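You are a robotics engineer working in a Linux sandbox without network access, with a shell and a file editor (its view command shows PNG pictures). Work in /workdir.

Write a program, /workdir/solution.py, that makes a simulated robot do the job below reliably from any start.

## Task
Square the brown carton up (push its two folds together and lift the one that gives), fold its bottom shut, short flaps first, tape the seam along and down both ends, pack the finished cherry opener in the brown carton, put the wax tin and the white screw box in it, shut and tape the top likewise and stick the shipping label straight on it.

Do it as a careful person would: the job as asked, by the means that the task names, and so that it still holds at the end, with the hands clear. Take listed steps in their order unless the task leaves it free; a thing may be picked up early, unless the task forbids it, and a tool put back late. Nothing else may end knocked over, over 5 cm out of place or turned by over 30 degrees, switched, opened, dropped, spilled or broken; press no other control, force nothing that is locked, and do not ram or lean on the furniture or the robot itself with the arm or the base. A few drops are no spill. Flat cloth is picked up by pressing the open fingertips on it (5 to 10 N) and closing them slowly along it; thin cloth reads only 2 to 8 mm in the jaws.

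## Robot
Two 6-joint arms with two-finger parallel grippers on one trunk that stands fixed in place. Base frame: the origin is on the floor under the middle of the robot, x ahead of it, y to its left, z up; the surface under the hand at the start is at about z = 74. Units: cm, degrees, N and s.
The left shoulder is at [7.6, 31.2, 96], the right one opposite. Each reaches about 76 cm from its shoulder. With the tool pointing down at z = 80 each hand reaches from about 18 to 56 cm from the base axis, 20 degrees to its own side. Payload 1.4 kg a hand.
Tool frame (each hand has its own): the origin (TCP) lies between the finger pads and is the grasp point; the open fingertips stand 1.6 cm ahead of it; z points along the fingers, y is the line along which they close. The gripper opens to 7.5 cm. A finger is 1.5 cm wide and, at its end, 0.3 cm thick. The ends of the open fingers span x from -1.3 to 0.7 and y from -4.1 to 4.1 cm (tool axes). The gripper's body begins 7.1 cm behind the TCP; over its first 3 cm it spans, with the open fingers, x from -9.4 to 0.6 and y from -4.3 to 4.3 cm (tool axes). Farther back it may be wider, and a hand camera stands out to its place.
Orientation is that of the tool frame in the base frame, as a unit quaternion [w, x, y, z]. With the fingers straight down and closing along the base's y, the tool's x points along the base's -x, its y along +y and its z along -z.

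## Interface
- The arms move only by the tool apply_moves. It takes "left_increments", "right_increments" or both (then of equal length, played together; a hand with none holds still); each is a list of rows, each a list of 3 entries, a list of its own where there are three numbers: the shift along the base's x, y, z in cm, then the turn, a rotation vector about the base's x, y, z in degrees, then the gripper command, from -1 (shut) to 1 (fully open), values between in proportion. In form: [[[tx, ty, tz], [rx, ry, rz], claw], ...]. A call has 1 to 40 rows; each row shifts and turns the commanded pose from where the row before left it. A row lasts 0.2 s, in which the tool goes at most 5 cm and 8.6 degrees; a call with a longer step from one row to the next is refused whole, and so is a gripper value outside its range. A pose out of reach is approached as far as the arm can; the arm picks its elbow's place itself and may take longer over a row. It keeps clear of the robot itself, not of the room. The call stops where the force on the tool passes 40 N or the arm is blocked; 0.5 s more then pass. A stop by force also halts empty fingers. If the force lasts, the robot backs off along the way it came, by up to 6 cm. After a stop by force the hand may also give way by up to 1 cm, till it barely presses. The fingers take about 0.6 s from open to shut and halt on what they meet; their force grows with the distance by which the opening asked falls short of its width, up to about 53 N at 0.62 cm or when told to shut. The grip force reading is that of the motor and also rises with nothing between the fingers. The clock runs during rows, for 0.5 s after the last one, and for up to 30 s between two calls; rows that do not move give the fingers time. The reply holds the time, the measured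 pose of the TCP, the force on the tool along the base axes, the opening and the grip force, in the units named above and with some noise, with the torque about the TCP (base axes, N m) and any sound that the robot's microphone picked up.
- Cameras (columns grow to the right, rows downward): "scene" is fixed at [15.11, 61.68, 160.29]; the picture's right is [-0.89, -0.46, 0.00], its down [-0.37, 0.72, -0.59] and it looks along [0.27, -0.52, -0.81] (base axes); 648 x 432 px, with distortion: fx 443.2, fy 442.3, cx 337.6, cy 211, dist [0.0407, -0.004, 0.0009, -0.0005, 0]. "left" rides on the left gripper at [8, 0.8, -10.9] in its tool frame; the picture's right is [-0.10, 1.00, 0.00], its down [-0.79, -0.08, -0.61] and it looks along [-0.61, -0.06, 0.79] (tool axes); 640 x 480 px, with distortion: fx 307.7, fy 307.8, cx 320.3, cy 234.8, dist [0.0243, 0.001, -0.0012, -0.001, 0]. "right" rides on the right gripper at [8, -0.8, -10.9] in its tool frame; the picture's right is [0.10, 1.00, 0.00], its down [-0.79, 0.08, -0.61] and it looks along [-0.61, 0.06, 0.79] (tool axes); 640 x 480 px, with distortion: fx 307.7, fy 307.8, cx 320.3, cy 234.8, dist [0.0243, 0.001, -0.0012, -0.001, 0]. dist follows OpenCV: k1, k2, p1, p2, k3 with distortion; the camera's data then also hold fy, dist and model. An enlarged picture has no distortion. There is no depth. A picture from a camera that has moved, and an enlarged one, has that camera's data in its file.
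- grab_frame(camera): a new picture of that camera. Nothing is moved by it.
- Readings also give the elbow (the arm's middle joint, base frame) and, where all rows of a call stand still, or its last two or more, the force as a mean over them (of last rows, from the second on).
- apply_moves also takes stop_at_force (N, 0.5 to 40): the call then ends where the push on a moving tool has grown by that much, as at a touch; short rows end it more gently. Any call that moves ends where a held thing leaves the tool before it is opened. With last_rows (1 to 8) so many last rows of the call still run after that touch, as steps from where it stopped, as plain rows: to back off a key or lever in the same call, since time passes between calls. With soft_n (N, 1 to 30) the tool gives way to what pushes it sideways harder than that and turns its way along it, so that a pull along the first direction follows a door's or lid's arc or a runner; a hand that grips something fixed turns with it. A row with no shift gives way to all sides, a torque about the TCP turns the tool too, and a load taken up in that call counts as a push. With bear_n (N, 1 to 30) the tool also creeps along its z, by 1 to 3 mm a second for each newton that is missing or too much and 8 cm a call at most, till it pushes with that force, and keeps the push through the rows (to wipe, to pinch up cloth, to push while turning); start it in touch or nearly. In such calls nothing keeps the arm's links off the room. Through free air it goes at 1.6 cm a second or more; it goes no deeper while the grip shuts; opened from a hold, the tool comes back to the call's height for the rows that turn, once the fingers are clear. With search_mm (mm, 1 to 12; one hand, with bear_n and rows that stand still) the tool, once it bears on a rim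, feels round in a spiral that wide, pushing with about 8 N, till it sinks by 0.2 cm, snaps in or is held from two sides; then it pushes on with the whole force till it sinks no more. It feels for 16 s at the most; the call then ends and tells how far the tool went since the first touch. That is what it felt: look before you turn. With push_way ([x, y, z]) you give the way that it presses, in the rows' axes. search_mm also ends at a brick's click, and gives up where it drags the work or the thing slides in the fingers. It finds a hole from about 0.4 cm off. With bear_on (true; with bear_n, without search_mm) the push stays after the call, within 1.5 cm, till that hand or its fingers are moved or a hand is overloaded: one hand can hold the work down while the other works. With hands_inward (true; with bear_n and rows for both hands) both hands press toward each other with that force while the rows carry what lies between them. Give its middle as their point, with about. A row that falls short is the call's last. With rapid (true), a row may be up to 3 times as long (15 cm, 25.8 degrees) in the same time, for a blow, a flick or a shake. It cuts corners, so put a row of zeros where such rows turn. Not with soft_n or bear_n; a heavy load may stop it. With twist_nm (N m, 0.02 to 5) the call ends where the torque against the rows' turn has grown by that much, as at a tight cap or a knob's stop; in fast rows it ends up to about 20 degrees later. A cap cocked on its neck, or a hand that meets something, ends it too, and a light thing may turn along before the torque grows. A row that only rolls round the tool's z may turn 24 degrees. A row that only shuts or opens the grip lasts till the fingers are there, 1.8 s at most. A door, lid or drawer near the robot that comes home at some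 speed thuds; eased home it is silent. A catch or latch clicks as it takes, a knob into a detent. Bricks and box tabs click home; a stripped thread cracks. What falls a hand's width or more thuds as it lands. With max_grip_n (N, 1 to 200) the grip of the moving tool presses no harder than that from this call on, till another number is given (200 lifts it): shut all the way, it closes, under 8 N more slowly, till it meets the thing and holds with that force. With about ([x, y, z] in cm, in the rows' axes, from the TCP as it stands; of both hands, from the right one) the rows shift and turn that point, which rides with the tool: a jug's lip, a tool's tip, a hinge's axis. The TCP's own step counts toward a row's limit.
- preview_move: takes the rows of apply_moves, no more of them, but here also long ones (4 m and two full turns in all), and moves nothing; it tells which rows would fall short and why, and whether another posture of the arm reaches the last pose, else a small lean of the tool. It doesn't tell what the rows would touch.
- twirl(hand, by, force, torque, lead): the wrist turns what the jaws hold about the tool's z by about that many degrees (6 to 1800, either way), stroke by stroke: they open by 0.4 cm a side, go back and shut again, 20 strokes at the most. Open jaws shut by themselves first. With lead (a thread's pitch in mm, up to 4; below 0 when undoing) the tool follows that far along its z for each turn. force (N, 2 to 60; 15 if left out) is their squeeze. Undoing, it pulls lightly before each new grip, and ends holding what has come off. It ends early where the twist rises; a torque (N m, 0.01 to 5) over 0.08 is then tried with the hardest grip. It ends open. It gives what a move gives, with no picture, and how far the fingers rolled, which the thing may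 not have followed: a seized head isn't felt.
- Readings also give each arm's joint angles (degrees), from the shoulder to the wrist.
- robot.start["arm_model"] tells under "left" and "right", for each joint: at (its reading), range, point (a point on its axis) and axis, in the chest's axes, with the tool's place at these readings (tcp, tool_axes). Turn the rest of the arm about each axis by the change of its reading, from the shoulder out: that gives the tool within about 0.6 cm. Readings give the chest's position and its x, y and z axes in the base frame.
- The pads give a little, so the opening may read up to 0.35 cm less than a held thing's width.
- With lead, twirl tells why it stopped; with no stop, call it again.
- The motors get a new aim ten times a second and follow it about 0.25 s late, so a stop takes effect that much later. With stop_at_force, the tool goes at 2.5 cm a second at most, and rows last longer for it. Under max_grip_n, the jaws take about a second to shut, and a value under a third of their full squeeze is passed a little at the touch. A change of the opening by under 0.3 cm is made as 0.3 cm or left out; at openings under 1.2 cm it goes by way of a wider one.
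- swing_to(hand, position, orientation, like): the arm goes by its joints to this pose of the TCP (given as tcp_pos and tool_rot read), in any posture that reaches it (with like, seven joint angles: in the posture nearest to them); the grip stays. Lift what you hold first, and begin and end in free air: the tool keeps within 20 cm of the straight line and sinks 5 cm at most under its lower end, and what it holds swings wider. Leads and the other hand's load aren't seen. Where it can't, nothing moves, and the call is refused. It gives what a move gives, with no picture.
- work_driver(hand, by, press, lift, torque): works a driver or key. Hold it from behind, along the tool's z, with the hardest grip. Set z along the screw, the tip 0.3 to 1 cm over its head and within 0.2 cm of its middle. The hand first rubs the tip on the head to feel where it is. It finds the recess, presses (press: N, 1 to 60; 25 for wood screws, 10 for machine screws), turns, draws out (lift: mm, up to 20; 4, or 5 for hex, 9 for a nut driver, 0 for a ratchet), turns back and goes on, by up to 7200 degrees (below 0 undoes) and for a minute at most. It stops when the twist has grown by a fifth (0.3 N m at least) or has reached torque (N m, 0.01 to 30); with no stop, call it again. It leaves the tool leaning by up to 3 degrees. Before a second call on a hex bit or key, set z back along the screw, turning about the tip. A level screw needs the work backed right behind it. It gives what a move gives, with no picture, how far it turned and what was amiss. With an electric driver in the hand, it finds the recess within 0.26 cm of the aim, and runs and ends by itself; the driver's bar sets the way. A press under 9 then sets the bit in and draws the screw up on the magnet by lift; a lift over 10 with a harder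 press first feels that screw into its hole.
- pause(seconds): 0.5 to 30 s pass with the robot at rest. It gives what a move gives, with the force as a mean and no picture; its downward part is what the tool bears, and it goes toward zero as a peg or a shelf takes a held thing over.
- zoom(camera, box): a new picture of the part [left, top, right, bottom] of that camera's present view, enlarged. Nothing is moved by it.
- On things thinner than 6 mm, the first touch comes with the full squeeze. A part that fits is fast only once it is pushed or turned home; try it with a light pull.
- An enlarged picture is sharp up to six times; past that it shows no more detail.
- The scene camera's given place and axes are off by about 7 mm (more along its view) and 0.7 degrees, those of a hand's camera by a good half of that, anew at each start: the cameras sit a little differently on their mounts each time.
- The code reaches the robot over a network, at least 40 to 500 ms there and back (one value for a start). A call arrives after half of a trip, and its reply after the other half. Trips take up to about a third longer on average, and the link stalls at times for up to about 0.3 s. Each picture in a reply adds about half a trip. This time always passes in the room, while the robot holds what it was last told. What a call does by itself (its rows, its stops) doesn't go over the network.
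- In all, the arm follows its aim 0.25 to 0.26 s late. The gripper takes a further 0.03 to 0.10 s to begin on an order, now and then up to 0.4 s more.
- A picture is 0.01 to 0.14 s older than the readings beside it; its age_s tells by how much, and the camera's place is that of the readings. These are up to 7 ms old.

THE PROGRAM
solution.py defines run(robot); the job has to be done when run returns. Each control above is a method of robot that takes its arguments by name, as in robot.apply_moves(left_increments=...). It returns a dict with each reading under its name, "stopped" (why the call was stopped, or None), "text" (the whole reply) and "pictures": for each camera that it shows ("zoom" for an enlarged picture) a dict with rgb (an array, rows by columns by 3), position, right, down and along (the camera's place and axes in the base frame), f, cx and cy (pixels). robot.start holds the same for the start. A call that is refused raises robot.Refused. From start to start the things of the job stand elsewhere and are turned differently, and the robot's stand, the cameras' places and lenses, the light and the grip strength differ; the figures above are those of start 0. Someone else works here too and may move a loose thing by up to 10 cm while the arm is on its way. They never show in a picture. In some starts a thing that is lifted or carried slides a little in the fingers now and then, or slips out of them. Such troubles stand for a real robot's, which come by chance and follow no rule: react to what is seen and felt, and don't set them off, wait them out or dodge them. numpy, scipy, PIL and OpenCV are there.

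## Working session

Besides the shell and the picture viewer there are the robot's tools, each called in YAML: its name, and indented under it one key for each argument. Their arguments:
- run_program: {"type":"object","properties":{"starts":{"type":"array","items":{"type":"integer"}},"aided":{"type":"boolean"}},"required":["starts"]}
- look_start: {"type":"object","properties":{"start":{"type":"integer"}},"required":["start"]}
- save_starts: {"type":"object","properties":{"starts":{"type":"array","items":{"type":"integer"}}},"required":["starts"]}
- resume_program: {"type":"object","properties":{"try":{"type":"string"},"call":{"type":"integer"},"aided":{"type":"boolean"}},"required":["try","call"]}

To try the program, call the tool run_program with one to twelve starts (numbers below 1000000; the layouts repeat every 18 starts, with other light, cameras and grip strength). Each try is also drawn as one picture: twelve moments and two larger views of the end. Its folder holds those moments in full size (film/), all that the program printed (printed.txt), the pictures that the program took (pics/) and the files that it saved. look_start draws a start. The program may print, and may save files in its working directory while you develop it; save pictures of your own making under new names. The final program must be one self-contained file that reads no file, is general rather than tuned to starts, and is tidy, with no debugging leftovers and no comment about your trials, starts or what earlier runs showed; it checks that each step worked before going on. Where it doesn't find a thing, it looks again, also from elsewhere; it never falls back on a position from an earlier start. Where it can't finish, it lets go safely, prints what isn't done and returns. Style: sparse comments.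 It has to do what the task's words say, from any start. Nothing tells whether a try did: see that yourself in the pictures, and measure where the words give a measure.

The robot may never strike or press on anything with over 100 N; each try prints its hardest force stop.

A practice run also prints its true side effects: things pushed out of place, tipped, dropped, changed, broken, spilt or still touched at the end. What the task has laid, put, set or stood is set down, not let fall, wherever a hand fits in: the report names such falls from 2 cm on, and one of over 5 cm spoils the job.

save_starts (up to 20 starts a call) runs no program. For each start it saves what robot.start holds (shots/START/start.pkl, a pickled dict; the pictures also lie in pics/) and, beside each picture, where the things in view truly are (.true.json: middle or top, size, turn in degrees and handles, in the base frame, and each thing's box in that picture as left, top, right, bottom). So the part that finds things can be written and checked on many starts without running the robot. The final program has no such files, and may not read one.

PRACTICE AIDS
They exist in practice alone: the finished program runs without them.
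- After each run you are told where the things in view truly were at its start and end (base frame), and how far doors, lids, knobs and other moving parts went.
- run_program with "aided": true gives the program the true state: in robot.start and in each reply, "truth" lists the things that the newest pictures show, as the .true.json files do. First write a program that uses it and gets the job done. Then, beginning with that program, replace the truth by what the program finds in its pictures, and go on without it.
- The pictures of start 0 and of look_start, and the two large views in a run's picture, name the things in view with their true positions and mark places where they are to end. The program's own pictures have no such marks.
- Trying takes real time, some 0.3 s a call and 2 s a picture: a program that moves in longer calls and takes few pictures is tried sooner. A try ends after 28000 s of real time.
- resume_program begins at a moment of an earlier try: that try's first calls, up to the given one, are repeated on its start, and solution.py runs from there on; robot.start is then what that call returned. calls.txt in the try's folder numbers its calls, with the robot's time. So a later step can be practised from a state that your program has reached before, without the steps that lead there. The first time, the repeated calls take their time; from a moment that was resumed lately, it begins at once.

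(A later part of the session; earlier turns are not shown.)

```bash
cd /workdir && cat src/10_geo.py src/20_arms.py
```

```text
"""Squares, packs, tapes and labels a carton. Units: cm, degrees, N. Poses are 4x4 matrices or stacks of them."""
import re
from collections import namedtuple
from contextlib import suppress

import cv2
import numpy as np
from numpy.linalg import inv, norm
from scipy.spatial.transform import Rotation


class Trouble(Exception):
    """A step went wrong."""


class Slipped(Trouble):
    """A held thing left the fingers."""


# ---------------------------------------------------------------- geometry

EX, EY, EZ = np.eye(3)
HERE = np.eye(4)


def vec(*parts):
    return np.stack(np.broadcast_arrays(*parts), -1).astype(float)


def unit(v):
    return v / (norm(v, axis=-1, keepdims=True) + 1e-12)


def ramp(x, low, high):
    return np.clip((x - low) / (high - low), 0, 1)


def sincos(angle):
    return np.sin(np.radians(angle)), np.cos(np.radians(angle))


def grid(*ranges):
    return [a.ravel().astype(float) for a in np.meshgrid(*ranges, indexing="ij")]


def at(x=0, y=0, z=0):
    p = vec(x, y, z)
    T = np.zeros(p.shape[:-1] + (4, 4)) + HERE
    T[..., :3, 3] = p
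    return T


def turn_in_plane(i, j, angle):
    s, c = sincos(angle)
    T = np.zeros(np.shape(angle) + (4, 4)) + HERE
    T[..., i, i], T[..., j, j], T[..., j, i], T[..., i, j] = c, c, s, -s
    return T


def rx(angle):
    return turn_in_plane(1, 2, angle)


def ry(angle):
    return turn_in_plane(2, 0, angle)


def rz(angle):
    return turn_in_plane(0, 1, angle)


def turn(rotvec):
    T = np.zeros(np.shape(rotvec)[:-1] + (4, 4)) + HERE
    T[..., :3, :3] = Rotation.from_rotvec(np.radians(rotvec)).as_matrix()
    return T


def rotvec(T):
    return np.degrees(Rotation.from_matrix(T[..., :3, :3]).as_rotvec())


def pos(T):
    return T[..., :3, 3]


def yaw(T):
    return np.degrees(np.arctan2(-T[..., 0, 1], T[..., 1, 1]))


def along(T, vectors):
    return vectors @ np.swapaxes(T[..., :3, :3], -1, -2)


def apply(T, points):
    return along(T, points) + (pos(T) if np.ndim(points) == 1 else pos(T)[..., None, :])


def between(A, B, shares):
    T = turn(np.outer(shares, rotvec(B @ inv(A)))) @ A
    T[:, :3, 3] = pos(A) + np.outer(shares, pos(B) - pos(A))
    return T


Solid = namedtuple("Solid", "frame corners edges")


def prism(outline, low, high, frame=HERE):
    n = len(outline)
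    rims = [(k + i, k + (i + 1) % n) for k in (0, n) for i in range(n)]
    corners = np.array([[*p, z] for z in (low, high) for p in outline], float)
    return Solid(frame, corners, np.array(rims + [(i, i + n) for i in range(n)]))


def block(xs, ys, zs, frame=HERE):
    return prism([(xs[0], ys[0]), (xs[1], ys[0]), (xs[1], ys[1]), (xs[0], ys[1])], *zs, frame)


def drum(x, y, radius, low, high, sides=20):
    return prism(vec(*sincos(np.arange(sides) * 360 / sides)) * radius + (x, y), low, high)


def placed(T, solids):
    return [Solid(T @ s.frame, s.corners, s.edges) for s in solids]


def corners(solids):
    return np.vstack([apply(s.frame, s.corners) for s in solids])


def distance(points, solid):
    """Signed distance to the solid's bounding box."""
    low, high = solid.corners.min(0), solid.corners.max(0)
    d = np.abs((points - pos(solid.frame)) @ solid.frame[:3, :3] - (low + high) / 2) - (high - low) / 2
    deepest = np.maximum(np.maximum(d[..., 0], d[..., 1]), d[..., 2])
    return np.sqrt(np.maximum(d, 0) ** 2 @ np.ones(3)) + np.minimum(deepest, 0)


# ---------------------------------------------------------------- arms

JOINT_LOW = vec(-148, -88, 18, -88, -88, -118)
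JOINT_HIGH = vec(148, 118, 175, 88, 88, 118)
JOINT_AXES = (2, 1, 1, 1, 2, 0)
JOINT_GIVE = np.degrees(1 / vec(80, 80, 80, 10, 10, 10))  # degrees per N m
UNREAD_GIVE = vec(0.1, 0.1, 0.1, 0.1, 0.1, 0.1)  # flex behind the motors, as a share of their own
MOST_SAG = 4.6  # a free hand that hangs farther below its command counts as blocked
OPEN = 7.5
DOWN = ry(180)
TIP = vec(-0.3, 0, 1.6)
BY_TIP = at(*-TIP)

# Balls (x, y, z, radius) that cover the links, by the link's number.
LINK_BALLS = {
    1: np.array([(0, 0, 0, 5), (0, 0, 7, 4.5), (0, 0, 13, 4.5), (0, 0, 20, 4.5), (0, 0, 26.4, 5)]),
    2: np.array([(4, 0, 5, 4.5), (10, 0, 6, 4), (15, 0, 6, 4), (20, 0, 6, 4)]),
    3: np.array([(0, 0, 0, 4.8), (4, 0, 3, 4.3), (7.4, 0, 6, 4.5)]),
    6: np.array([(-4.4, 0, -16.6, 4.5), (-4.4, 0, -12, 3.6), (-2, 2.3, -8.3, 2.8), (-2, -2.3, -8.3, 2.8),
                 (-6.8, 2.3, -8.3, 2.8), (-6.8, -2.3, -8.3, 2.8), (8.3, 0, -12, 2.2), (4, 0, -12.5, 1)]),
}
FINGER_BALLS = np.array([(0.3, 0.1, 1.2, 0.4), (-0.9, 0.1, 1.2, 0.4), (0, 0.2, -0.6, 0.7), (-1.6, 0.2, -0.8, 0.7),
                         (-0.5, 0.7, -2.6, 1.2), (-2.8, 0.7, -3, 1.2), (-1, 1.2, -5, 1.7), (-4.8, 1.2, -5.4, 1.7)])
UPPER_ARM, FOREARM_END, CAMERA_BALL, BARE_ARM = 5, 12, 18, 36

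Load = namedtuple("Load", "name pose weight centre balls")


def links(side, q):
    """The frames of the six links and of the tool."""
    q = np.moveaxis(q, -1, 0)
    frames = [at(6, 30 * side, 96) @ rz(q[0])]
    for step in (at(2) @ ry(q[1]), at(z=26.4) @ ry(q[2] - 90), at(24.5, 0, 6) @ ry(q[3]),
                 at(7.4) @ rz(q[4]), rx(q[5]), ry(90) @ at(4.4, 0, 16.63)):
        frames.append(frames[-1] @ step)
    return frames


def joints(side, T):
    """Joint angles for a tool pose, and how much farther the arm could stretch."""
    wrist = apply(T, vec(-4.4, 0, -16.63)) - vec(6, 30 * side, 96)
    swing = np.arctan2(wrist[..., 1], wrist[..., 0])
    M = rz(-np.degrees(swing)) @ T @ ry(-90)
    pitch = np.arctan2(-M[..., 2, 0], M[..., 0, 0])
    out = norm(wrist[..., :2], axis=-1) - 2 - 7.4 * np.cos(pitch)
    up = wrist[..., 2] + 7.4 * np.sin(pitch)
    a, b, d = 26.4, np.hypot(24.5, 6), np.hypot(out, up)
    shoulder = np.arctan2(out, up) - np.arccos(np.clip((a * a + d * d - b * b) / (2 * a * d), -1, 1))
    elbow = np.pi - np.arccos(np.clip((a * a + b * b - d * d) / (2 * a * b), -1, 1)) + np.arctan2(6, 24.5)
    return np.degrees(vec(swing, shoulder, elbow, pitch - shoulder - elbow + np.pi / 2,
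                          np.arcsin(np.clip(M[..., 1, 0], -1, 1)), np.arctan2(-M[..., 1, 2], M[..., 1, 1]))), a + b - d


class Arm:
    """One arm. Poses and angles are the true ones: the readings corrected by the calibration."""

    def __init__(self, name, reply):
        self.name, self.side = name, 1 if name == "left" else -1
        self.offset, self.base = np.zeros(6), HERE
        self.trim, self.width, self.load, self.idle = np.zeros(6), OPEN, None, False
        self.sent = None
        self.read(reply)
        self.relax()

    def read(self, reply):
        w, *xyz = reply[self.name + "_tool_rot"]
        self.read_pose = at(*reply[self.name + "_tcp_pos"])
        self.read_pose[:3, :3] = Rotation.from_quat([*xyz, w]).as_matrix()
        self.opening = reply[self.name + "_opening"]
        if self.sent is None:
            self.sent = self.read_pose
        motors = joints(self.side, self.read_pose)[0]
        self.lag = joints(self.side, self.sent)[0] - motors
        self.raw = motors - UNREAD_GIVE * self.lag

    def relax(self):
        self.goal, self.push, self.point = self.pose, np.zeros(3), TIP

    @property
    def q(self):
        return self.raw + self.offset

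    @property
    def pose(self):
        return self.tool(self.q)

    def tool(self, q):
        return self.base @ links(self.side, q)[-1]

    def solve(self, T, push=0 * EZ, point=TIP):
        """Joint angles for a pose and their margin to the limits, below 0 if it is out of reach."""
        q, spare = joints(self.side, inv(self.base) @ T)
        motors = np.array([q - self.offset, self.motors(q, push, point)])
        return q, np.minimum(np.minimum(motors - JOINT_LOW, JOINT_HIGH - motors).min((0, -1)), 6 * spare)

    def levers(self, q, point):
        """Joint torques per newton at a point of the tool."""
        frames = links(self.side, q)
        p = apply(frames[-1], point)
        return np.stack([np.cross(F[..., :3, k], p - pos(F)) / 100 for F, k in zip(frames, JOINT_AXES)], -2)

    def carrying(self, q):
        if not self.load:
            return 0
        return self.levers(q, apply(self.load.pose, self.load.centre))[..., 2] * self.load.weight

    def motors(self, q, push, point):
        """The angles to ask for, so that the soft joints stand at q while the hand pushes."""
        torque = (self.levers(q, point) * push[..., None, :]).sum(-1) if push.any() else 0
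        return q - self.offset + (torque + self.carrying(q)) * JOINT_GIVE * (1 + UNREAD_GIVE)

    def sag(self, q):
        return norm(pos(self.tool(q + self.carrying(q) * JOINT_GIVE) - self.tool(q)), axis=-1) if self.load else 0

    def command(self, q, push):
        return links(self.side, np.clip(self.motors(q, push, self.point) + self.trim, JOINT_LOW + 0.5, JOINT_HIGH - 0.5))[-1]

    def felt(self):
        """The push that the joints' lag shows."""
        weight = 1 / vec(0.5, 0.8, 0.8, 0.08, 0.08, 0.08)
        torque = self.lag / JOINT_GIVE - self.carrying(self.q)
        return np.linalg.lstsq(self.levers(self.q, self.point) * weight[:, None], torque * weight, rcond=None)[0]

    def balls(self, q, width=None):
        width = self.width if width is None else width
        frames = links(self.side, q)
        parts = list(LINK_BALLS.items())
        parts += [(6, (FINGER_BALLS + (0, width / 2, 0, 0)) * (1, s, 1, 1)) for s in (1, -1)]
        if self.load:
            parts.append((6, np.c_[apply(self.load.pose, self.load.balls[:, :3]), self.load.balls[:, 3]]))
        centres = np.concatenate([apply(frames[k], b[:, :3]) for k, b in parts], -2) + pos(self.base)
        return centres, np.concatenate([b[:, 3] for _, b in parts])

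    def way(self, poses, push=(0, 0, 0), point=None):
        """A straight way through poses, pushing at a point of the tool."""
        poses = np.reshape(poses, (-1, 4, 4))
        push = np.reshape(push, (-1, 3))
        count = max(len(poses), len(push))
        return self, poses * np.ones((count, 1, 1)), push * np.ones((count, 1)), self.point if point is None else point


def ball_gap(a, radii_a, b, radii_b):
    squares = (a ** 2).sum(-1)[..., None] + (b ** 2).sum(-1)[..., None, :] - 2 * a @ np.swapaxes(b, -1, -2)
    return (np.sqrt(np.abs(squares)) - radii_a[:, None] - radii_b).min((-1, -2))


PLATFORM = block((-12, 16), (-40.5, 40.5), (81, 89))
MAST_RADIUS = 4


class Motion:
    """Moves the arms round whatever self.room holds."""

    def __init__(self, robot):
        self.robot = robot
        self.arms = self.left, self.right = Arm("left", robot.start), Arm("right", robot.start)
        self.room = {}
        self.heard = ""
        self.random = np.random.RandomState(0)

    def other(self, arm):
        return self.right if arm is self.left else self.left

    def take(self, reply):
        """Read a reply; raise if the call ended early."""
        short = re.findall(r"(left|right) hand out of reach", reply["text"])
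        self.heard += " " + str(reply.get("heard", ""))
        for arm in self.arms:
            if reply["stopped"] or arm.name in short:
                arm.sent = None
            arm.read(reply)
        if reply["stopped"] or short:
            for arm in self.arms:
                arm.relax()
            why = reply["stopped"] or "a pose was out of reach"
            raise (Slipped if "left the tool" in why else Trouble)(why)

    def pause(self, seconds):
        self.take(self.robot.pause(seconds=seconds))

    def anchor(self, arm):
        """Set the commanded pose anew, since a stop leaves it only roughly known."""
        aim = arm.command(arm.q, 0 * EZ)
        with suppress(self.robot.Refused):
            reply = self.robot.swing_to(hand=arm.name, position=pos(aim).tolist(),
                                        orientation=np.roll(Rotation.from_matrix(aim[:3, :3]).as_quat(), 1).tolist())
            arm.sent = aim
            self.take(reply)

    def send(self, commands, lead=4.9, batch=40, **options):
        """Play each arm's commanded poses together, in rows no longer than the robot takes."""
        paths = {arm: np.concatenate([[arm.sent], poses]) for arm, poses in commands.items()}
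        parts = np.max([np.maximum(norm(np.diff(pos(P), axis=0), axis=1) / 4.9, norm(rotvec(P[1:] @ inv(P[:-1])), axis=1) / 8.5)
                        for P in paths.values()], 0)
        parts = np.r_[parts[0] * max(4.9 / lead, 1), parts[1:]].astype(int) + 1
        paths = {arm: np.concatenate([P[:1]] + [between(A, B, np.arange(1, n + 1) / n) for A, B, n in zip(P, P[1:], parts)])
                 for arm, P in paths.items()}
        for first in range(0, parts.sum(), batch):
            rows = {}
            for arm, P in paths.items():
                P = P[first:first + batch + 1]
                steps = zip(np.diff(pos(P), axis=0).tolist(), rotvec(P[1:] @ inv(P[:-1])).tolist())
                rows[arm.name + "_increments"] = [[*step, float(2 * arm.width / OPEN - 1)] for step in steps]
            reply = self.robot.apply_moves(**rows, **options)
            played = max(map(int, re.findall(r"hand out of reach.*?row (\d+)", reply["text"])), default=batch)
            for arm, P in paths.items():
                arm.sent = P[first:first + played + 1][-1]
            self.take(reply)

    def move(self, *ways, step=2.0, spin=6.0, **options):
        """Follow straight ways with one hand, or with both in step."""
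        count = max(len(w[1]) for w in ways)
        stations = np.arange(count + 1)
        paths = [(arm, np.concatenate([[arm.goal], P])[np.minimum(stations, len(P))],
                  np.vstack([arm.push, F])[np.minimum(stations, len(P))], point) for arm, P, F, point in ways]
        parts = np.max([np.max([norm(np.diff(apply(P, point), axis=0), axis=1) / step, norm(np.diff(F, axis=0), axis=1) / (3 * step),
                                norm(rotvec(P[1:] @ inv(P[:-1])), axis=1) / spin], 0) for _, P, F, point in paths], 0).astype(int) + 1
        shares = [np.arange(1, n + 1) / n for n in parts]
        commands = {}
        for arm, P, F, point in paths:
            q, margin = arm.solve(np.concatenate([between(A, B, s) for A, B, s in zip(P, P[1:], shares)]))
            if margin.min() < -6:
                raise Trouble(f"the {arm.name} hand cannot reach its way")
            arm.point = point
            commands[arm] = arm.command(q, np.vstack([a + np.outer(s, b - a) for a, b, s in zip(F, F[1:], shares)]))
        for arm, P, F, _ in paths:
            arm.goal, arm.push = P[-1], F[-1]
        self.send(commands, 1.5 * step, **options)

    def shift(self, arm, by, **options):
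        self.move(arm.way(at(*by) @ arm.goal), **options)

    def settle(self, *arms, within=0.25):
        """Trim away what friction leaves between the hands and their goals."""
        for _ in range(3):
            late = [arm for arm in arms if norm(apply(arm.pose, arm.point) - apply(arm.goal, arm.point)) > within]
            if not late:
                return
            for arm in late:
                arm.trim = arm.trim + 0.7 * np.clip(arm.solve(arm.goal)[0] - arm.q, -1.5, 1.5)
            self.move(*[arm.way(arm.goal, arm.push) for arm in late])

    def grip(self, arm, width, force=None):
        arm.width = width
        self.move(arm.way(arm.goal, arm.push), **({"max_grip_n": force} if force else {}))

    def clearance(self, arm, q, skip=(), width=None, touch=()):
        """The least gap between the arm at q and all else; its fingertips and load may touch the things named."""
        centres, radii = arm.balls(q, arm.opening if width is None and arm.load else width)
        gaps = [(norm(centres[..., :2], axis=-1) - radii - MAST_RADIUS).min(-1),
                (distance(centres, PLATFORM) - radii)[..., UPPER_ARM:].min(-1), distance(centres[..., CAMERA_BALL, :], PLATFORM) - 3.8,
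                ball_gap(centres[..., FOREARM_END:, :], radii[FOREARM_END:], centres[..., :UPPER_ARM, :], radii[:UPPER_ARM])]
        other = self.other(arm)
        if "arms" not in skip:
            gaps.append(ball_gap(centres, radii, *other.balls(other.q, other.opening)))
        spared = np.where((radii < 1) | (np.arange(len(radii)) >= BARE_ARM), -99, radii)
        gaps += [(distance(centres, solid) - (spared if name in touch else radii)).min(-1)
                 for name, solids in self.room.items() if name not in skip for solid in solids]
        return np.min(gaps, 0)

    def rate(self, arm, poses, room=2.5, push=0 * EZ, point=TIP, **how):
        """How comfortably the arm stands at each pose: 1 at best, below 0 where it cannot."""
        q, margin = arm.solve(poses, push, point)
        rating = np.asarray(np.minimum(margin / 12, np.minimum(MOST_SAG - arm.sag(q), 1)))
        near = rating > -0.5
        rating[near] = np.minimum(rating[near], self.clearance(arm, q[near], **how) / room)
        return rating

    def best(self, arm, ways, cost=0, **how):
        """The best of several ways, each a stack of poses: its rating and its number."""
        rating = self.rate(arm, ways, **how).reshape(len(ways), -1).min(1)
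        k = np.argmax(np.minimum(rating, 4 * rating - 1) - cost)
        return rating[k], k

    def choose(self, arm, ways, cost=0, **how):
        rating, k = self.best(arm, ways, cost, **how)
        if rating < -0.2:
            raise Trouble(f"the {arm.name} hand has no room to work")
        return ways[k]

    def route(self, arm, goal, skip=(), room=2.7):
        """Joint angles to pass on the way to a goal, found by growing a tree from each end."""
        width = arm.opening if arm.load else max(arm.width, arm.opening)
        ends = np.array([arm.solve(arm.goal)[0], goal])
        tight = self.clearance(arm, ends, skip, width) - 0.3
        pace = vec(1, 1, 1, 0.7, 0.6, 0.5)

        def free(a, b):
            """For stacks of joint-space lines, the share of each that is free."""
            count = int(norm((b - a) * pace, axis=-1).max() / 3.5) + 2
            q = a[:, None] + (b - a)[:, None] * np.linspace(0, 1, count + 1)[1:, None]
            need = np.minimum((tight + 0.06 * norm((q[..., None, :] - ends) * pace, axis=-1)).min(-1), room)
            return np.cumprod(self.clearance(arm, q, skip, width) >= need, 1).mean(1)

        if free(ends[:1], ends[1:])[0] == 1:
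            return ends
        trees = [[[ends[0]]], [[ends[1]]]]
        for attempt in range(30):
            grown, facing = trees[attempt % 2], trees[1 - attempt % 2]
            aims = ends[0] + np.outer(self.random.rand(30), ends[1] - ends[0])
            aims[:8] = grown[0][0]
            aims[:16] = arm.solve(at(*(7 * self.random.randn(16, 3) + 8 * EZ).T) @ arm.tool(aims[:16]))[0]
            aims[16:] += self.random.randn(14, 6) * (14 + attempt) / pace
            aims, room = np.clip(aims, JOINT_LOW + vec(8, 8, 25, 8, 8, 8), JOINT_HIGH - 8), 0.95 * room

            def nearest(tree, targets):
                tips = np.array([path[-1] for path in tree])
                k = norm((tips - targets[:, None]) * pace, axis=2).argmin(1)
                return [tree[i] for i in k], tips[k]

            stems, tips = nearest(grown, aims)
            shares = free(tips, aims)
            tips = tips + (aims - tips) * shares[:, None]
            new = [stem + [tip] for stem, tip in zip(stems, tips)]
            grown += [path for path, share in zip(new, shares) if share > 0]
            rests, meets = nearest(facing, tips)
            paths = [np.array(a + b[::-1]) for a, b, share in zip(new, rests, free(tips, meets)) if share == 1]
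            if paths:
                path = min(paths, key=lambda p: norm(np.diff(p, axis=0) * pace, axis=1).sum())
                return path[::-1] if attempt % 2 else path
        raise Trouble(f"the {arm.name} arm finds no free way")

    def travel(self, arm, pose, width=None, skip=()):
        """Go to a pose through free air."""
        goal, margin = arm.solve(pose)
        if margin < -3:
            raise Trouble(f"the {arm.name} hand cannot reach its goal")
        other = self.other(arm)
        if ball_gap(*arm.balls(goal, width), *other.balls(other.q)) < 3 and other.idle:
            self.rest(other)
        arm.width, arm.idle = arm.width if width is None else width, False
        path = self.route(arm, goal, skip)
        q = np.vstack([np.linspace(a, b, 60) for a, b in zip(path, path[1:])])
        P = arm.tool(q)
        rows = np.maximum(norm(np.diff(pos(P), axis=0), axis=1) / 4.5, norm(rotvec(P[1:] @ inv(P[:-1])), axis=1) / 7.8)
        rows = np.r_[0, np.cumsum(np.maximum(rows, np.abs(np.diff(q, axis=0)).max(1) / 9))]
        marks = np.r_[np.linspace(0, max(rows[-1] - 0.4, 0), int(rows[-1]) + 2)[1:], rows[-1]]
        q = vec(*[np.interp(marks, rows, angles) for angles in q.T])
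        arm.goal, arm.push, arm.point, arm.trim = pose, np.zeros(3), TIP, np.zeros(6)
        self.send({arm: arm.command(q, np.zeros(3))})

    def rest(self, arm):
        """Draw the arm up and aside."""
        self.travel(arm, arm.tool(vec(5 + 5 * arm.side, -25, 95, 55, 0, 0)))
```

```bash
cd /workdir && cat src/30_vision.py src/40_things.py src/50_eyes.py
```

```text
# ---------------------------------------------------------------- pictures

def hand_solids(opening):
    finger = np.array([(0.7, 0, 1.6), (-1.3, 0, 1.6), (-1.3, 0.4, 1.6), (0.7, 0.4, 1.6), (0.8, 0, -7.1),
                       (-9.4, 0, -7.1), (0.8, 2.8, -6.5), (0.8, 2.6, -4.5), (-4, 3, -5)]) + (0, opening / 2, 0)
    return [block((-9.5, 1.5), (-5.75, 5.75), (-14.7, -6.9))] + [Solid(HERE, finger * (1, s, 1), None) for s in (1, -1)]


class View:
    """An undistorted picture with the pose of its camera."""

    def __init__(self, picture, cast=(0, 0)):
        self.f, self.mid, self.cast = picture["f"], vec(picture["cx"], picture["cy"]), cast
        ideal = np.array([[self.f, 0, self.mid[0]], [0, self.f, self.mid[1]], [0, 0, 1]])
        lens = ideal.copy()
        lens[1, 1] = picture.get("fy", self.f)
        height, width = picture["rgb"].shape[:2]
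        u, v = cv2.initUndistortRectifyMap(lens, np.array(picture.get("dist", [0.0] * 5)), None, ideal, (width, height), cv2.CV_32F)
        rgb = cv2.remap(np.ascontiguousarray(picture["rgb"]), u, v, cv2.INTER_LINEAR, borderMode=cv2.BORDER_REPLICATE)
        self.rgb = cv2.GaussianBlur(rgb, (0, 0), 0.8)
        self.size = vec(width, height)
        self.hidden = self.rim = (u < 0) | (v < 0) | (u > width - 1) | (v > height - 1)
        ahead = unit(vec(*picture["along"]))
        down = unit(np.cross(ahead, picture["right"]))
        self.pose = at(*picture["position"])
        self.pose[:3, :3] = vec(np.cross(down, ahead), down, ahead)

    def tones(self):
        """Log ratios of red to green and of green to blue, and brightness."""
        r, g, b = cv2.split(np.log(self.rgb + np.float32(6)))
        return r - g - np.float32(self.cast[0]), g - b - np.float32(self.cast[1]), np.exp(np.maximum(np.maximum(r, g), b)) - 6

    def project(self, points):
        d = (points - pos(self.pose)) @ self.pose[:3, :3]
        return self.mid + self.f * d[..., :2] / np.maximum(d[..., 2:], 1e-3)

    def ray(self, uv):
        xy = (uv - self.mid) / self.f
        return along(self.pose, vec(xy[..., 0], xy[..., 1], 1))

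    def paint(self, solids, grow=0):
        mask = np.zeros(self.rim.shape, np.uint8)
        for solid in solids:
            points = corners([solid])
            depth = (points - pos(self.pose)) @ self.pose[:3, 2] - 1
            ahead, behind = points[depth > 0], points[depth <= 0]
            if len(ahead):
                share = depth[depth > 0][:, None] / (depth[depth > 0][:, None] - depth[depth <= 0])
                cuts = ahead[:, None] + (behind - ahead[:, None]) * share[..., None]
                uv = self.project(np.vstack([ahead, cuts.reshape(-1, 3)]))
                cv2.fillConvexPoly(mask, cv2.convexHull(np.round(uv * 8).astype(np.int32)), 1, shift=3)
        return (cv2.dilate(mask, np.ones((2 * grow + 1,) * 2, np.uint8)) if grow else mask) > 0

    def paint_balls(self, centres, radii):
        mask = np.zeros(self.rim.shape, np.uint8)
        depths = (centres - pos(self.pose)) @ self.pose[:3, 2]
        for uv, radius, depth in zip(self.project(centres), radii, depths):
            if depth > radius:
                cv2.circle(mask, (int(uv[0]), int(uv[1])), int(self.f * radius / depth) + 4, 1, -1)
        return mask > 0


def sample(image, uv, outside=0.0):
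    places = np.clip(uv, -9, 9999).astype(np.float32).reshape(-1, uv.shape[-2], 2)
    got = cv2.remap(np.asarray(image, np.float32), places, None, cv2.INTER_LINEAR, borderValue=outside)
    return got.reshape(uv.shape[:-1] + image.shape[2:])


def shown(views, colour, points):
    """For each point, how well the views that see it agree with a colour, and how many do see it."""
    total, count = 0, 0
    for view in views:
        uv = view.project(points)
        seen = sample(view.hidden, uv, 1.0) == 0
        total, count = total + seen * sample(colour(*view.tones()), uv), count + seen
    return total / np.maximum(count, 1), count


def outline(view, solids, pitch=6):
    """Points on the solids' common silhouette, as corner pairs and shares between them, with outward normals."""
    points = corners(solids)
    firsts = np.cumsum([0] + [len(s.corners) for s in solids])
    edges = np.vstack([s.edges + k for s, k in zip(solids, firsts)])
    span = norm(np.diff(view.project(points)[edges], axis=1)[:, 0], axis=1)
    count = np.clip(np.round(span / pitch), span > 2.5, 80).astype(int)
    pairs = np.repeat(edges, count, axis=0)
    share = np.concatenate([(np.arange(n) + 0.5) / max(n, 1) for n in count])[:, None]
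    a, b = points[pairs[:, 0]], points[pairs[:, 1]]
    marks = a + (b - a) * share
    uv = view.project(marks)
    normal = unit((view.project(marks + (b - a) * 1e-3) - uv)[:, ::-1] * (1, -1))
    if not len(uv):
        return pairs, share, normal
    one, other = sample(view.paint(solids), np.array([uv + 1.5 * normal, uv - 1.5 * normal]))
    keep = (np.abs(one - other) > 0.7) & ((marks - pos(view.pose)) @ view.pose[:3, 2] > 3)
    keep &= np.all((uv > 6) & (uv < view.size - 7), axis=1)
    return pairs[keep], share[keep], (normal * np.sign(other - one)[:, None])[keep]


def find_edges(view, score, uv, normal, reach):
    """How far along each normal the thing ends in the picture, whether it does, and whether that could be seen."""
    steps = np.arange(-reach - 4, reach + 5)
    lines = uv[:, None] + normal[:, None] * steps[:, None]
    inside, hidden = sample(score, lines) / 255, sample(view.hidden, lines, 1.0) > 0
    k = np.arange(4, len(steps) - 4)
    drop = (inside[:, k - 2] + inside[:, k - 3] - inside[:, k + 2] - inside[:, k + 3]) / 2
    drop[hidden[:, k - 4] | hidden[:, k] | hidden[:, k + 4]] = 0
    change = norm(np.gradient(sample(view.rgb, lines), axis=1), axis=2)
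    sharp = change[:, k] / (change[:, k] + 15)
    best = np.argmax((drop > 0.4) * (drop + sharp) * (1 - 0.35 * np.abs(steps[k]) / reach), axis=1)
    rows = np.arange(len(uv))
    near = k[best][:, None] + np.arange(-2, 3)
    weight = change[rows[:, None], near] ** 2 + 1e-6
    return (steps[near] * weight).sum(1) / weight.sum(1), drop[rows, best] > 0.4, ~hidden[:, reach:reach + 9].any(1)


def fit(views, model, guess, spread, reaches=(24, 14, 8, 4, 3), start=None):
    """Fit a model's silhouettes to pictures; model(x) gives solids by their colour and may move the cameras.

    Returns the parameters and the share of the visible outline that matches."""
    guess, spread = np.array(guess, float), np.array(spread, float)
    x = np.array(guess if start is None else start, float)
    free = np.flatnonzero(spread)
    scores = [(view, colour, (255 * colour(*view.tones())).astype(np.uint8)) for view in views for colour in model(x)]

    def seen(x):
        points = {colour: corners(solids) for colour, solids in model(x).items()}
        return [view.project(points[colour][pairs[:, 0]] * (1 - share) + points[colour][pairs[:, 1]] * share)
                for (view, colour, _), (pairs, share, _) in zip(scores, marks)]

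    def across(x):
        return np.concatenate([(uv * mark[2]).sum(1) for uv, mark in zip(seen(x), marks)])

    for reach in reaches:
        parts = model(x)
        marks = [outline(view, parts[colour]) for view, colour, _ in scores]
        found = [find_edges(view, score, uv, mark[2], reach)
                 for (view, _, score), uv, mark in zip(scores, seen(x), marks) if len(uv)]
        if not found:
            return x, 0.0
        gap, good, clear = (np.concatenate(part) for part in zip(*found))
        now = across(x)
        slope = np.column_stack([across(x + np.eye(len(x))[i] * spread[i] * 0.01) - now for i in free]) * 100
        step = np.zeros(len(free))
        for scale in (reach, reach / 2, reach / 4, reach / 4):
            weight = good / (1 + ((gap - slope @ step) / scale) ** 2) / (2 + reach / 2) ** 2
            step = np.linalg.solve(slope.T @ (slope * weight[:, None]) + np.eye(len(free)),
                                   slope.T @ (weight * gap) - (x - guess)[free] / spread[free])
        x[free] += step * spread[free]
    model(x)
    return x, np.sum(good & (np.abs(gap - slope @ step) < 0.7 * reach)) / max(clear.sum(), 12)


def search(views, colour, solids, height, xs, ys, yaws, taken=(), count=3, cell=0.5):
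    """The likeliest places (x, y, yaw) of a shape whose section at this height has a colour."""
    X, Y = np.meshgrid(np.arange(*xs, cell), np.arange(*ys, cell))
    score, seen = shown(views, colour, vec(X, Y, height))
    for solid in taken:
        score[distance(vec(X, Y, np.c_[[0.5, 3]][..., None] + TABLE), solid).min(0) < 0.7] = 0
    plan = ((score - 0.4) * (seen > 0)).astype(np.float32)
    half = int(norm(corners(solids)[:, :2], axis=1).max() / cell) + 5
    matches = []
    for angle in yaws:
        shape = np.zeros((2 * half + 1,) * 2, np.float32)
        for solid in placed(rz(angle), solids):
            cv2.fillConvexPoly(shape, cv2.convexHull(np.round(corners([solid])[:, :2] / cell + half).astype(np.int32)), 1)
        ring = cv2.dilate(shape, np.ones((9, 9), np.uint8)) - cv2.dilate(shape, np.ones((3, 3), np.uint8))
        matches.append(cv2.filter2D(plan, -1, shape / shape.sum() - 0.7 * ring / ring.sum(), borderType=cv2.BORDER_CONSTANT))
    best, angles = np.max(matches, 0), np.argmax(matches, 0)
    places = []
    for _ in range(count):
        k = best.argmax()
        places.append(vec(X.flat[k], Y.flat[k], yaws[angles.flat[k]]))
        best[np.hypot(X - X.flat[k], Y - Y.flat[k]) < 4] = -9
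    return places


# ---------------------------------------------------------------- things

TABLE = 74.0
TABLE_TOP = block((-90, 150), (-150, 150), (0, TABLE))


def brown(red, yellow, bright):
    return ramp(red + yellow, 0.2, 0.36) * ramp(red, 0.0, 0.08) * ramp(bright, 25, 45)


def green(red, yellow, bright):
    return ramp(-red, 0.03, 0.09) * ramp(yellow - red, 0.08, 0.16) * ramp(yellow, -0.08, 0)


def blue(red, yellow, bright):
    return ramp(-red - yellow, 0.25, 0.5) * ramp(-yellow, 0.05, 0.2)


def orange(red, yellow, bright):
    return ramp(yellow, 0.38, 0.5) * ramp(red, 0.16, 0.24)


def lemon(red, yellow, bright):
    return ramp(yellow - 2 * np.abs(red), 0.05, 0.25) * ramp(yellow, 0.25, 0.45)


def white(red, yellow, bright):
    return ramp(-np.abs(red) - np.abs(yellow), -0.24, -0.14) * ramp(bright, 105, 165)


def white_or_blue(red, yellow, bright):
    return (1 - green(red, yellow, bright)) * ramp(-red - yellow, -0.25, -0.12) * ramp(bright + 60 * np.minimum(yellow, 0), 55, 85)


def on_table(x):
    return at(x[0], x[1], TABLE) @ rz(x[2])


BOARD, FLAT = 0.36, 2
LONG, WIDE, HIGH, FLAP = 30.0, 16.4, 12.1, 8.3
LYING = WIDE / 2 + BOARD


def carton_solids(shear=90, bottom=(0, 0, 0, 0), top=(0, 0, 0, 0)):
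    """The carton about its middle, front wall toward -z, bottom toward -x. Flap angles: front, left, back, right."""
    wall, solids = at(0, (WIDE * sincos(shear)[1] - LONG) / 2, -WIDE / 2), []
    for i, (length, bend) in enumerate(((LONG, 180 - shear), (WIDE, shear)) * 2):
        half = HIGH / 2 - BOARD * (i % 2)
        solids.append(block((-HIGH / 2, HIGH / 2), (-0.1, length + 0.1), (-BOARD, 0), wall))
        for end, angles in ((-1, bottom), (1, top)):
            solids.append(block((0, end * FLAP), (0.15, length - 0.15), (-BOARD / 2, BOARD / 2),
                                wall @ at(end * half, 0, -BOARD / 2) @ ry(-end * angles[i])))
        wall = wall @ at(y=length) @ rx(bend)
    return solids


# The gun lying on its side plate: the roller stands on the origin, the handle points toward -x.
GUN_RISE, HANDLE_Y = 2.9, 3.45
HANDLE = prism([(HANDLE_Y + y, GUN_RISE + z) for s in (1, -1) for y, z in s * vec([1.1, 0.7, -0.7, -1.1], [1.45, 1.85, 1.85, 1.45])],
               -29.4, -16.8, rz(90) @ rx(90))
ROLL, HUB, ROLLER = drum(-10.6, 5.95, 5.4, 0.5, 5.3), drum(-10.6, 5.95, 3.4, 5.3, 5.4), drum(0, 0, 1.2, 0.5, 5.3, 10)
LEADER = prism([(-6.3, 9.1), (-6.4, 9), (-1.1, -0.5), (-1, -0.4)], 0.5, 5.3)

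OPENER_SIDE = np.array([(-13.9, 3), (-13, 5.5), (-11, 6.6), (-8, 7.25), (-5, 7), (-2, 6.3), (1, 5.1), (3.5, 3.9),
                        (5.3, 2.55), (10, 2.45), (11.5, 3.3), (13, 3.1), (13.8, 2)])
OPENER = [prism(np.vstack([part, part[::-1] * (1, -1)]), 0, 1.9) for part in (OPENER_SIDE[:9], OPENER_SIDE[8:10], OPENER_SIDE[9:])]
TIN, BOX = drum(0, 0, 2.5, 0, 2.2), block((-2.75, 2.75), (-2, 2), (0, 2))
LABEL_RISE = 7.5
LABEL = block((-5.7, 5.7), (-3.8, 3.8), (LABEL_RISE, LABEL_RISE + 0.02))

# looks: solids by colour; mark: what is searched for first, and at which height; bulk: what the arms keep off.
Kind = namedtuple("Kind", "looks mark yaws bulk")
KINDS = {
    "table": Kind({green: [block((-31.5, 31.5), (-47.3, 47.3), (-0.02, 0))]}, None, [0],
                  [block((-150, 60), (-90, -47.3), (-60, 150)), block((32, 60), (-90, 90), (-60, 150)),
                   block((-14, 60), (47.3, 120), (-60, 16.5)), block((12, 60), (49, 120), (0, 34))]),
    "leaflet": Kind({white: [block((0, 0.3), (-21, 21), (0, 29.7), ry(27))]}, (white, [block((0, 2.5), (-21, 21), (0, 1))], 0),
                    np.arange(-24, 25, 3), [block((0, 12), (-21, 21), (0, 29.7), ry(27))]),
    "gun": Kind({blue: [HANDLE, HUB], orange: [ROLL]}, (blue, [HANDLE, HUB], 4.8), np.arange(0, 360, 5),
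                [HANDLE, block((-6, 1.2), (-1.2, 4), (0, 5.8))]
                + [block((-5, 5), (-2.7, 2.7), (0, 5.4), at(-10.6, 5.95) @ rz(angle)) for angle in (0, 60, 120)]),
    "opener": Kind({brown: OPENER}, None, np.arange(0, 360, 6), OPENER + [block((-6, -1), (-6.6, 6.6), (0, 4.1))]),
    "tin": Kind({lemon: [TIN]}, None, [0], [TIN]),
    "label": Kind({white: [LABEL]}, None, np.arange(-84, 91, 6), [LABEL]),
    "box": Kind({white_or_blue: [BOX]}, (white_or_blue, [BOX], 1), np.arange(0, 180, 15), [BOX]),
}
FEEDER = block((-3.3, 8.5), (-6, 6), (0, LABEL_RISE))


# ---------------------------------------------------------------- looking

# Varied postures of the right arm that face the table; the left arm takes their mirror images.
SURVEY = np.array([(7, 2, 116, 60, 11, -50), (66, -11, 153, -4, -43, -75), (50, 32, 79, 60, -9, 6),
                   (64, 25, 88, 78, -21, 99), (-4, -20, 152, 37, 56, 46), (0, -38, 116, 79, 31, 26)])
UNSEEN = [block((0, 100), (-60, 60), (0, 84)), block((48, 100), (-36, 31), (0, 101)), block((27, 100), (35, 90), (0, 95)),
          block((52, 100), (38, 90), (0, 108)), block((-90, 100), (-90, -42.5), (0, 200))]


class Eyes(Motion):
    """Finds things with the hand cameras."""

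    def __init__(self, robot):
        super().__init__(robot)
        for arm in self.arms:
            arm.camera = inv(arm.pose) @ View(robot.start["pictures"][arm.name]).pose
            arm.cast = np.zeros(2)
        self.place = {}

    def snap(self, arm):
        view = View(self.robot.grab_frame(camera=arm.name)["pictures"][arm.name], arm.cast)
        other = self.other(arm)
        view.arm, view.raw, view.opening, view.other = arm, arm.raw, arm.opening, (other.raw, other.opening)
        self.orient(view)
        return view

    def orient(self, view):
        """Place a view's camera and hide what the robot covers in it."""
        arm, other = view.arm, self.other(view.arm)
        hand = arm.tool(view.raw + arm.offset)
        view.pose = hand @ arm.camera
        raw, opening = view.other
        centres, radii = other.balls(raw + other.offset, opening)
        view.hidden = view.rim | view.paint(placed(hand, hand_solids(view.opening)) + [PLATFORM], 4)
        before = np.arange(BARE_ARM)
        if other.load:
            before = before[norm(centres[before] - pos(view.pose), axis=1) < norm(pos(other.pose - view.pose)) + 2]
        view.hidden |= view.paint_balls(centres[before], radii[before])

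    def find_fingertips(self, arm, views):
        """Set the camera's colour cast by the grey gripper, and its place by the two open fingertips."""
        arm.cast += np.median([[tone[420:, 250:390].mean() for tone in view.tones()[:2]] for view in views], 0)
        light = np.sort([view.rgb.max(2) for view in views], 0)[-3:].mean(0)
        view, tips = views[0], vec(0.35, [-4, 4], 1.6)
        view.pose, rays = arm.camera, []
        for u, v in view.project(tips).astype(int):
            patch = light[v - 50:v + 50, u - 60:u + 60]
            dark = patch < (np.percentile(patch, 2) + np.percentile(patch, 50)) / 2
            _, parts = cv2.connectedComponents(cv2.morphologyEx(dark.astype(np.uint8), cv2.MORPH_OPEN, np.ones((3, 3))))
            finger = np.argwhere(parts == np.bincount(parts[-1], dark[-1]).argmax())[:, ::-1]
            rays.append(view.ray(finger[finger[:, 1] < finger[:, 1].min() + 3].mean(0) + (u - 60, v - 50)))
        depths = np.linalg.lstsq(vec(-rays[0], rays[1]), tips[1] - tips[0], rcond=None)[0]
        moved = (tips - rays * depths[:, None]).mean(0) - pos(arm.camera)
        if norm(moved) < 2:
            arm.camera = at(*moved) @ arm.camera
        self.orient(view)

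    def calibrate(self, views):
        """Find the flat carton, and with it how each arm and camera truly stands."""
        for arm in self.arms:
            self.find_fingertips(arm, [view for view in views if view.arm is arm])
        for view in views:
            self.orient(view)
        flat, cameras = carton_solids(FLAT), [arm.camera for arm in self.arms]

        def model(x):
            for arm, camera, own in zip(self.arms, cameras, x[3:].reshape(2, -1)):
                arm.offset, arm.base, arm.camera = own[:6].copy(), at(*own[6:9]), turn(own[9:]) @ camera
            for view in views:
                view.pose = view.arm.tool(view.raw + view.arm.offset) @ view.arm.camera
            return {brown: placed(on_table(x) @ at(z=LYING), flat)}

        place = search(views, brown, flat, TABLE, (5, 90), (-60, 50), np.arange(-44, 45, 4), count=1, cell=1.0)[0]
        spread = np.r_[4, 4, 5, np.tile([2] * 6 + [0.5] * 6, 2)]
        x, match = fit(views, model, np.r_[place, np.zeros(24)], spread, (48, 36, 24, 14, 8, 5, 4))
        if match < 0.6:
            raise Trouble("the flat carton was not found")
        for view in views:
            self.orient(view)
        return x[:3]

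    def viewpoint(self, arm, points, span=(22, 34), way=EZ, cone=40, skip=()):
        """A hand pose whose camera sees some points, above the fingers, from about a given direction."""
        count, draw, points = 3000, self.random, np.atleast_2d(points)
        target = points.mean(0)
        out = unit(unit(way) + unit(draw.randn(count, 3)) * sincos(cone)[0] * draw.rand(count, 1) ** 0.4)
        eyes = target + out * draw.uniform(*span, (count, 1))
        facing = rz(np.degrees(np.arctan2(out[:, 1], out[:, 0]))) @ ry(180 + np.degrees(np.arccos(out[:, 2])))
        cameras = at(*eyes.T) @ facing @ rz(draw.uniform(0, 360, count)) @ rx(-19 if len(points) == 1 else -12)
        poses = cameras @ inv(arm.camera)
        rating = self.rate(arm, poses, room=4)
        sight = target + (eyes - target)[:, None] * np.linspace(0.2, 1, 12)[:, None]
        for solid in [PLATFORM] + [s for name, solids in self.room.items() if name not in skip for s in solids]:
            rating[distance(sight, solid).min(1) < 1.5] *= 0.3
        x, y, z = apply(inv(cameras), points).T
        framed = ((np.abs(x) < 0.95 * z) & (np.abs(y + 0.23 * z) < 0.47 * z)).mean(0)
        merit = rating + 2 * out @ unit(way) + 4 * framed - norm(arm.solve(poses)[0] - arm.q, axis=1) / 400
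        if rating.max() < 0.15:
            raise Trouble(f"the {arm.name} camera cannot be brought there")
        return poses[np.argmax(merit - 9 * (rating < 0.15))]

    def look(self, arm, target, *where, **how):
        self.travel(arm, self.viewpoint(arm, target, *where, **how))
        arm.idle = not arm.load
        return self.snap(arm)

    def note(self, name, pose):
        self.place[name] = pose
        self.room[name] = placed(pose, KINDS[name].bulk)

    def locate(self, name, views, middle, reach, least=0.5):
        """Note where a thing lies within a region of the table; False if the views do not show it there."""
        kind = KINDS[name]
        colour, solids = next(iter(kind.looks.items()))
        colour, solids, height = kind.mark or (colour, solids, corners(solids)[:, 2].max())
        taken = [s for other, parts in self.room.items() if other not in (name, "top", "table", "feeder", "unseen") for s in parts]
        xs, ys = vec(middle[:2] - reach, middle[:2] + reach)
        places = [vec(*pos(self.place[name])[:2], yaw(self.place[name]))] if name in self.place else []
        fits = [fit(views, lambda x: {c: placed(on_table(x), parts) for c, parts in kind.looks.items()},
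                    place, (2, 2, 10 if len(kind.yaws) > 1 else 0.5), (18, 12, 8, 5, 4))
                for place in places + search(views, colour, solids, TABLE + height, xs, ys, kind.yaws, taken)]
        place, match = max(fits, key=lambda f: f[1])
        if match > least:
            self.note(name, on_table(place))
        return match > least

    def find(self, name, arm):
        """Look at a thing's last place, then ever farther round."""
        table = pos(self.place["table"])
        last = pos(self.place.get(name, self.place["table"]) @ at(*corners(KINDS[name].bulk).mean(0)))
        targets = [last] * 2 + sorted(table + vec(*grid([-14, 16], [-34, 0, 34]), 2), key=lambda p: norm(p - last))
        for k, target in enumerate(targets):
            eye = arm if k < 2 or abs(target[1]) < 20 else self.arms[int(target[1] < 0)]
            try:
                view = self.look(eye, target, (22, 34) if k == 0 else (32, 48), EZ - 0.2 * k % 0.6 * EX, 50, (name, "feeder"))
            except Trouble:
                continue
            if self.locate(name, [view], target, 30, 0.55):
                return self.place[name]
        raise Trouble(f"the {name} was not found")

    def survey(self):
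        self.room, views = {"unseen": UNSEEN, "top": [TABLE_TOP]}, []
        for arm in self.arms:
            self.rest(arm)
        for arm in self.arms:
            for q in SURVEY * vec(-arm.side, 1, 1, 1, -arm.side, -arm.side):
                self.travel(arm, arm.tool(q))
                views.append(self.snap(arm))
            for x in (36, 64):
                views.append(self.look(arm, vec(x, 35 * arm.side - 4, TABLE), (36, 50), cone=50, skip=("unseen",)))
            self.rest(arm)
        carton = self.calibrate(views)
        self.room["carton"] = placed(on_table(carton) @ at(z=LYING), carton_solids(FLAT))
        if not self.locate("table", views, vec(50, 0), vec(50, 70), 0.15):
            raise Trouble("the table's edges were not found")
        found = {name: self.locate(name, views, pos(self.place["table"]), vec(33, 47), 0.45) for name in list(KINDS)[1:]}
        if found["leaflet"]:
            del self.room["unseen"]
        for name in found:
            if not found[name]:
                self.find(name, self.left)
        self.room.pop("unseen", None)
        self.room["feeder"] = placed(self.place["label"], [FEEDER])
        return carton
```

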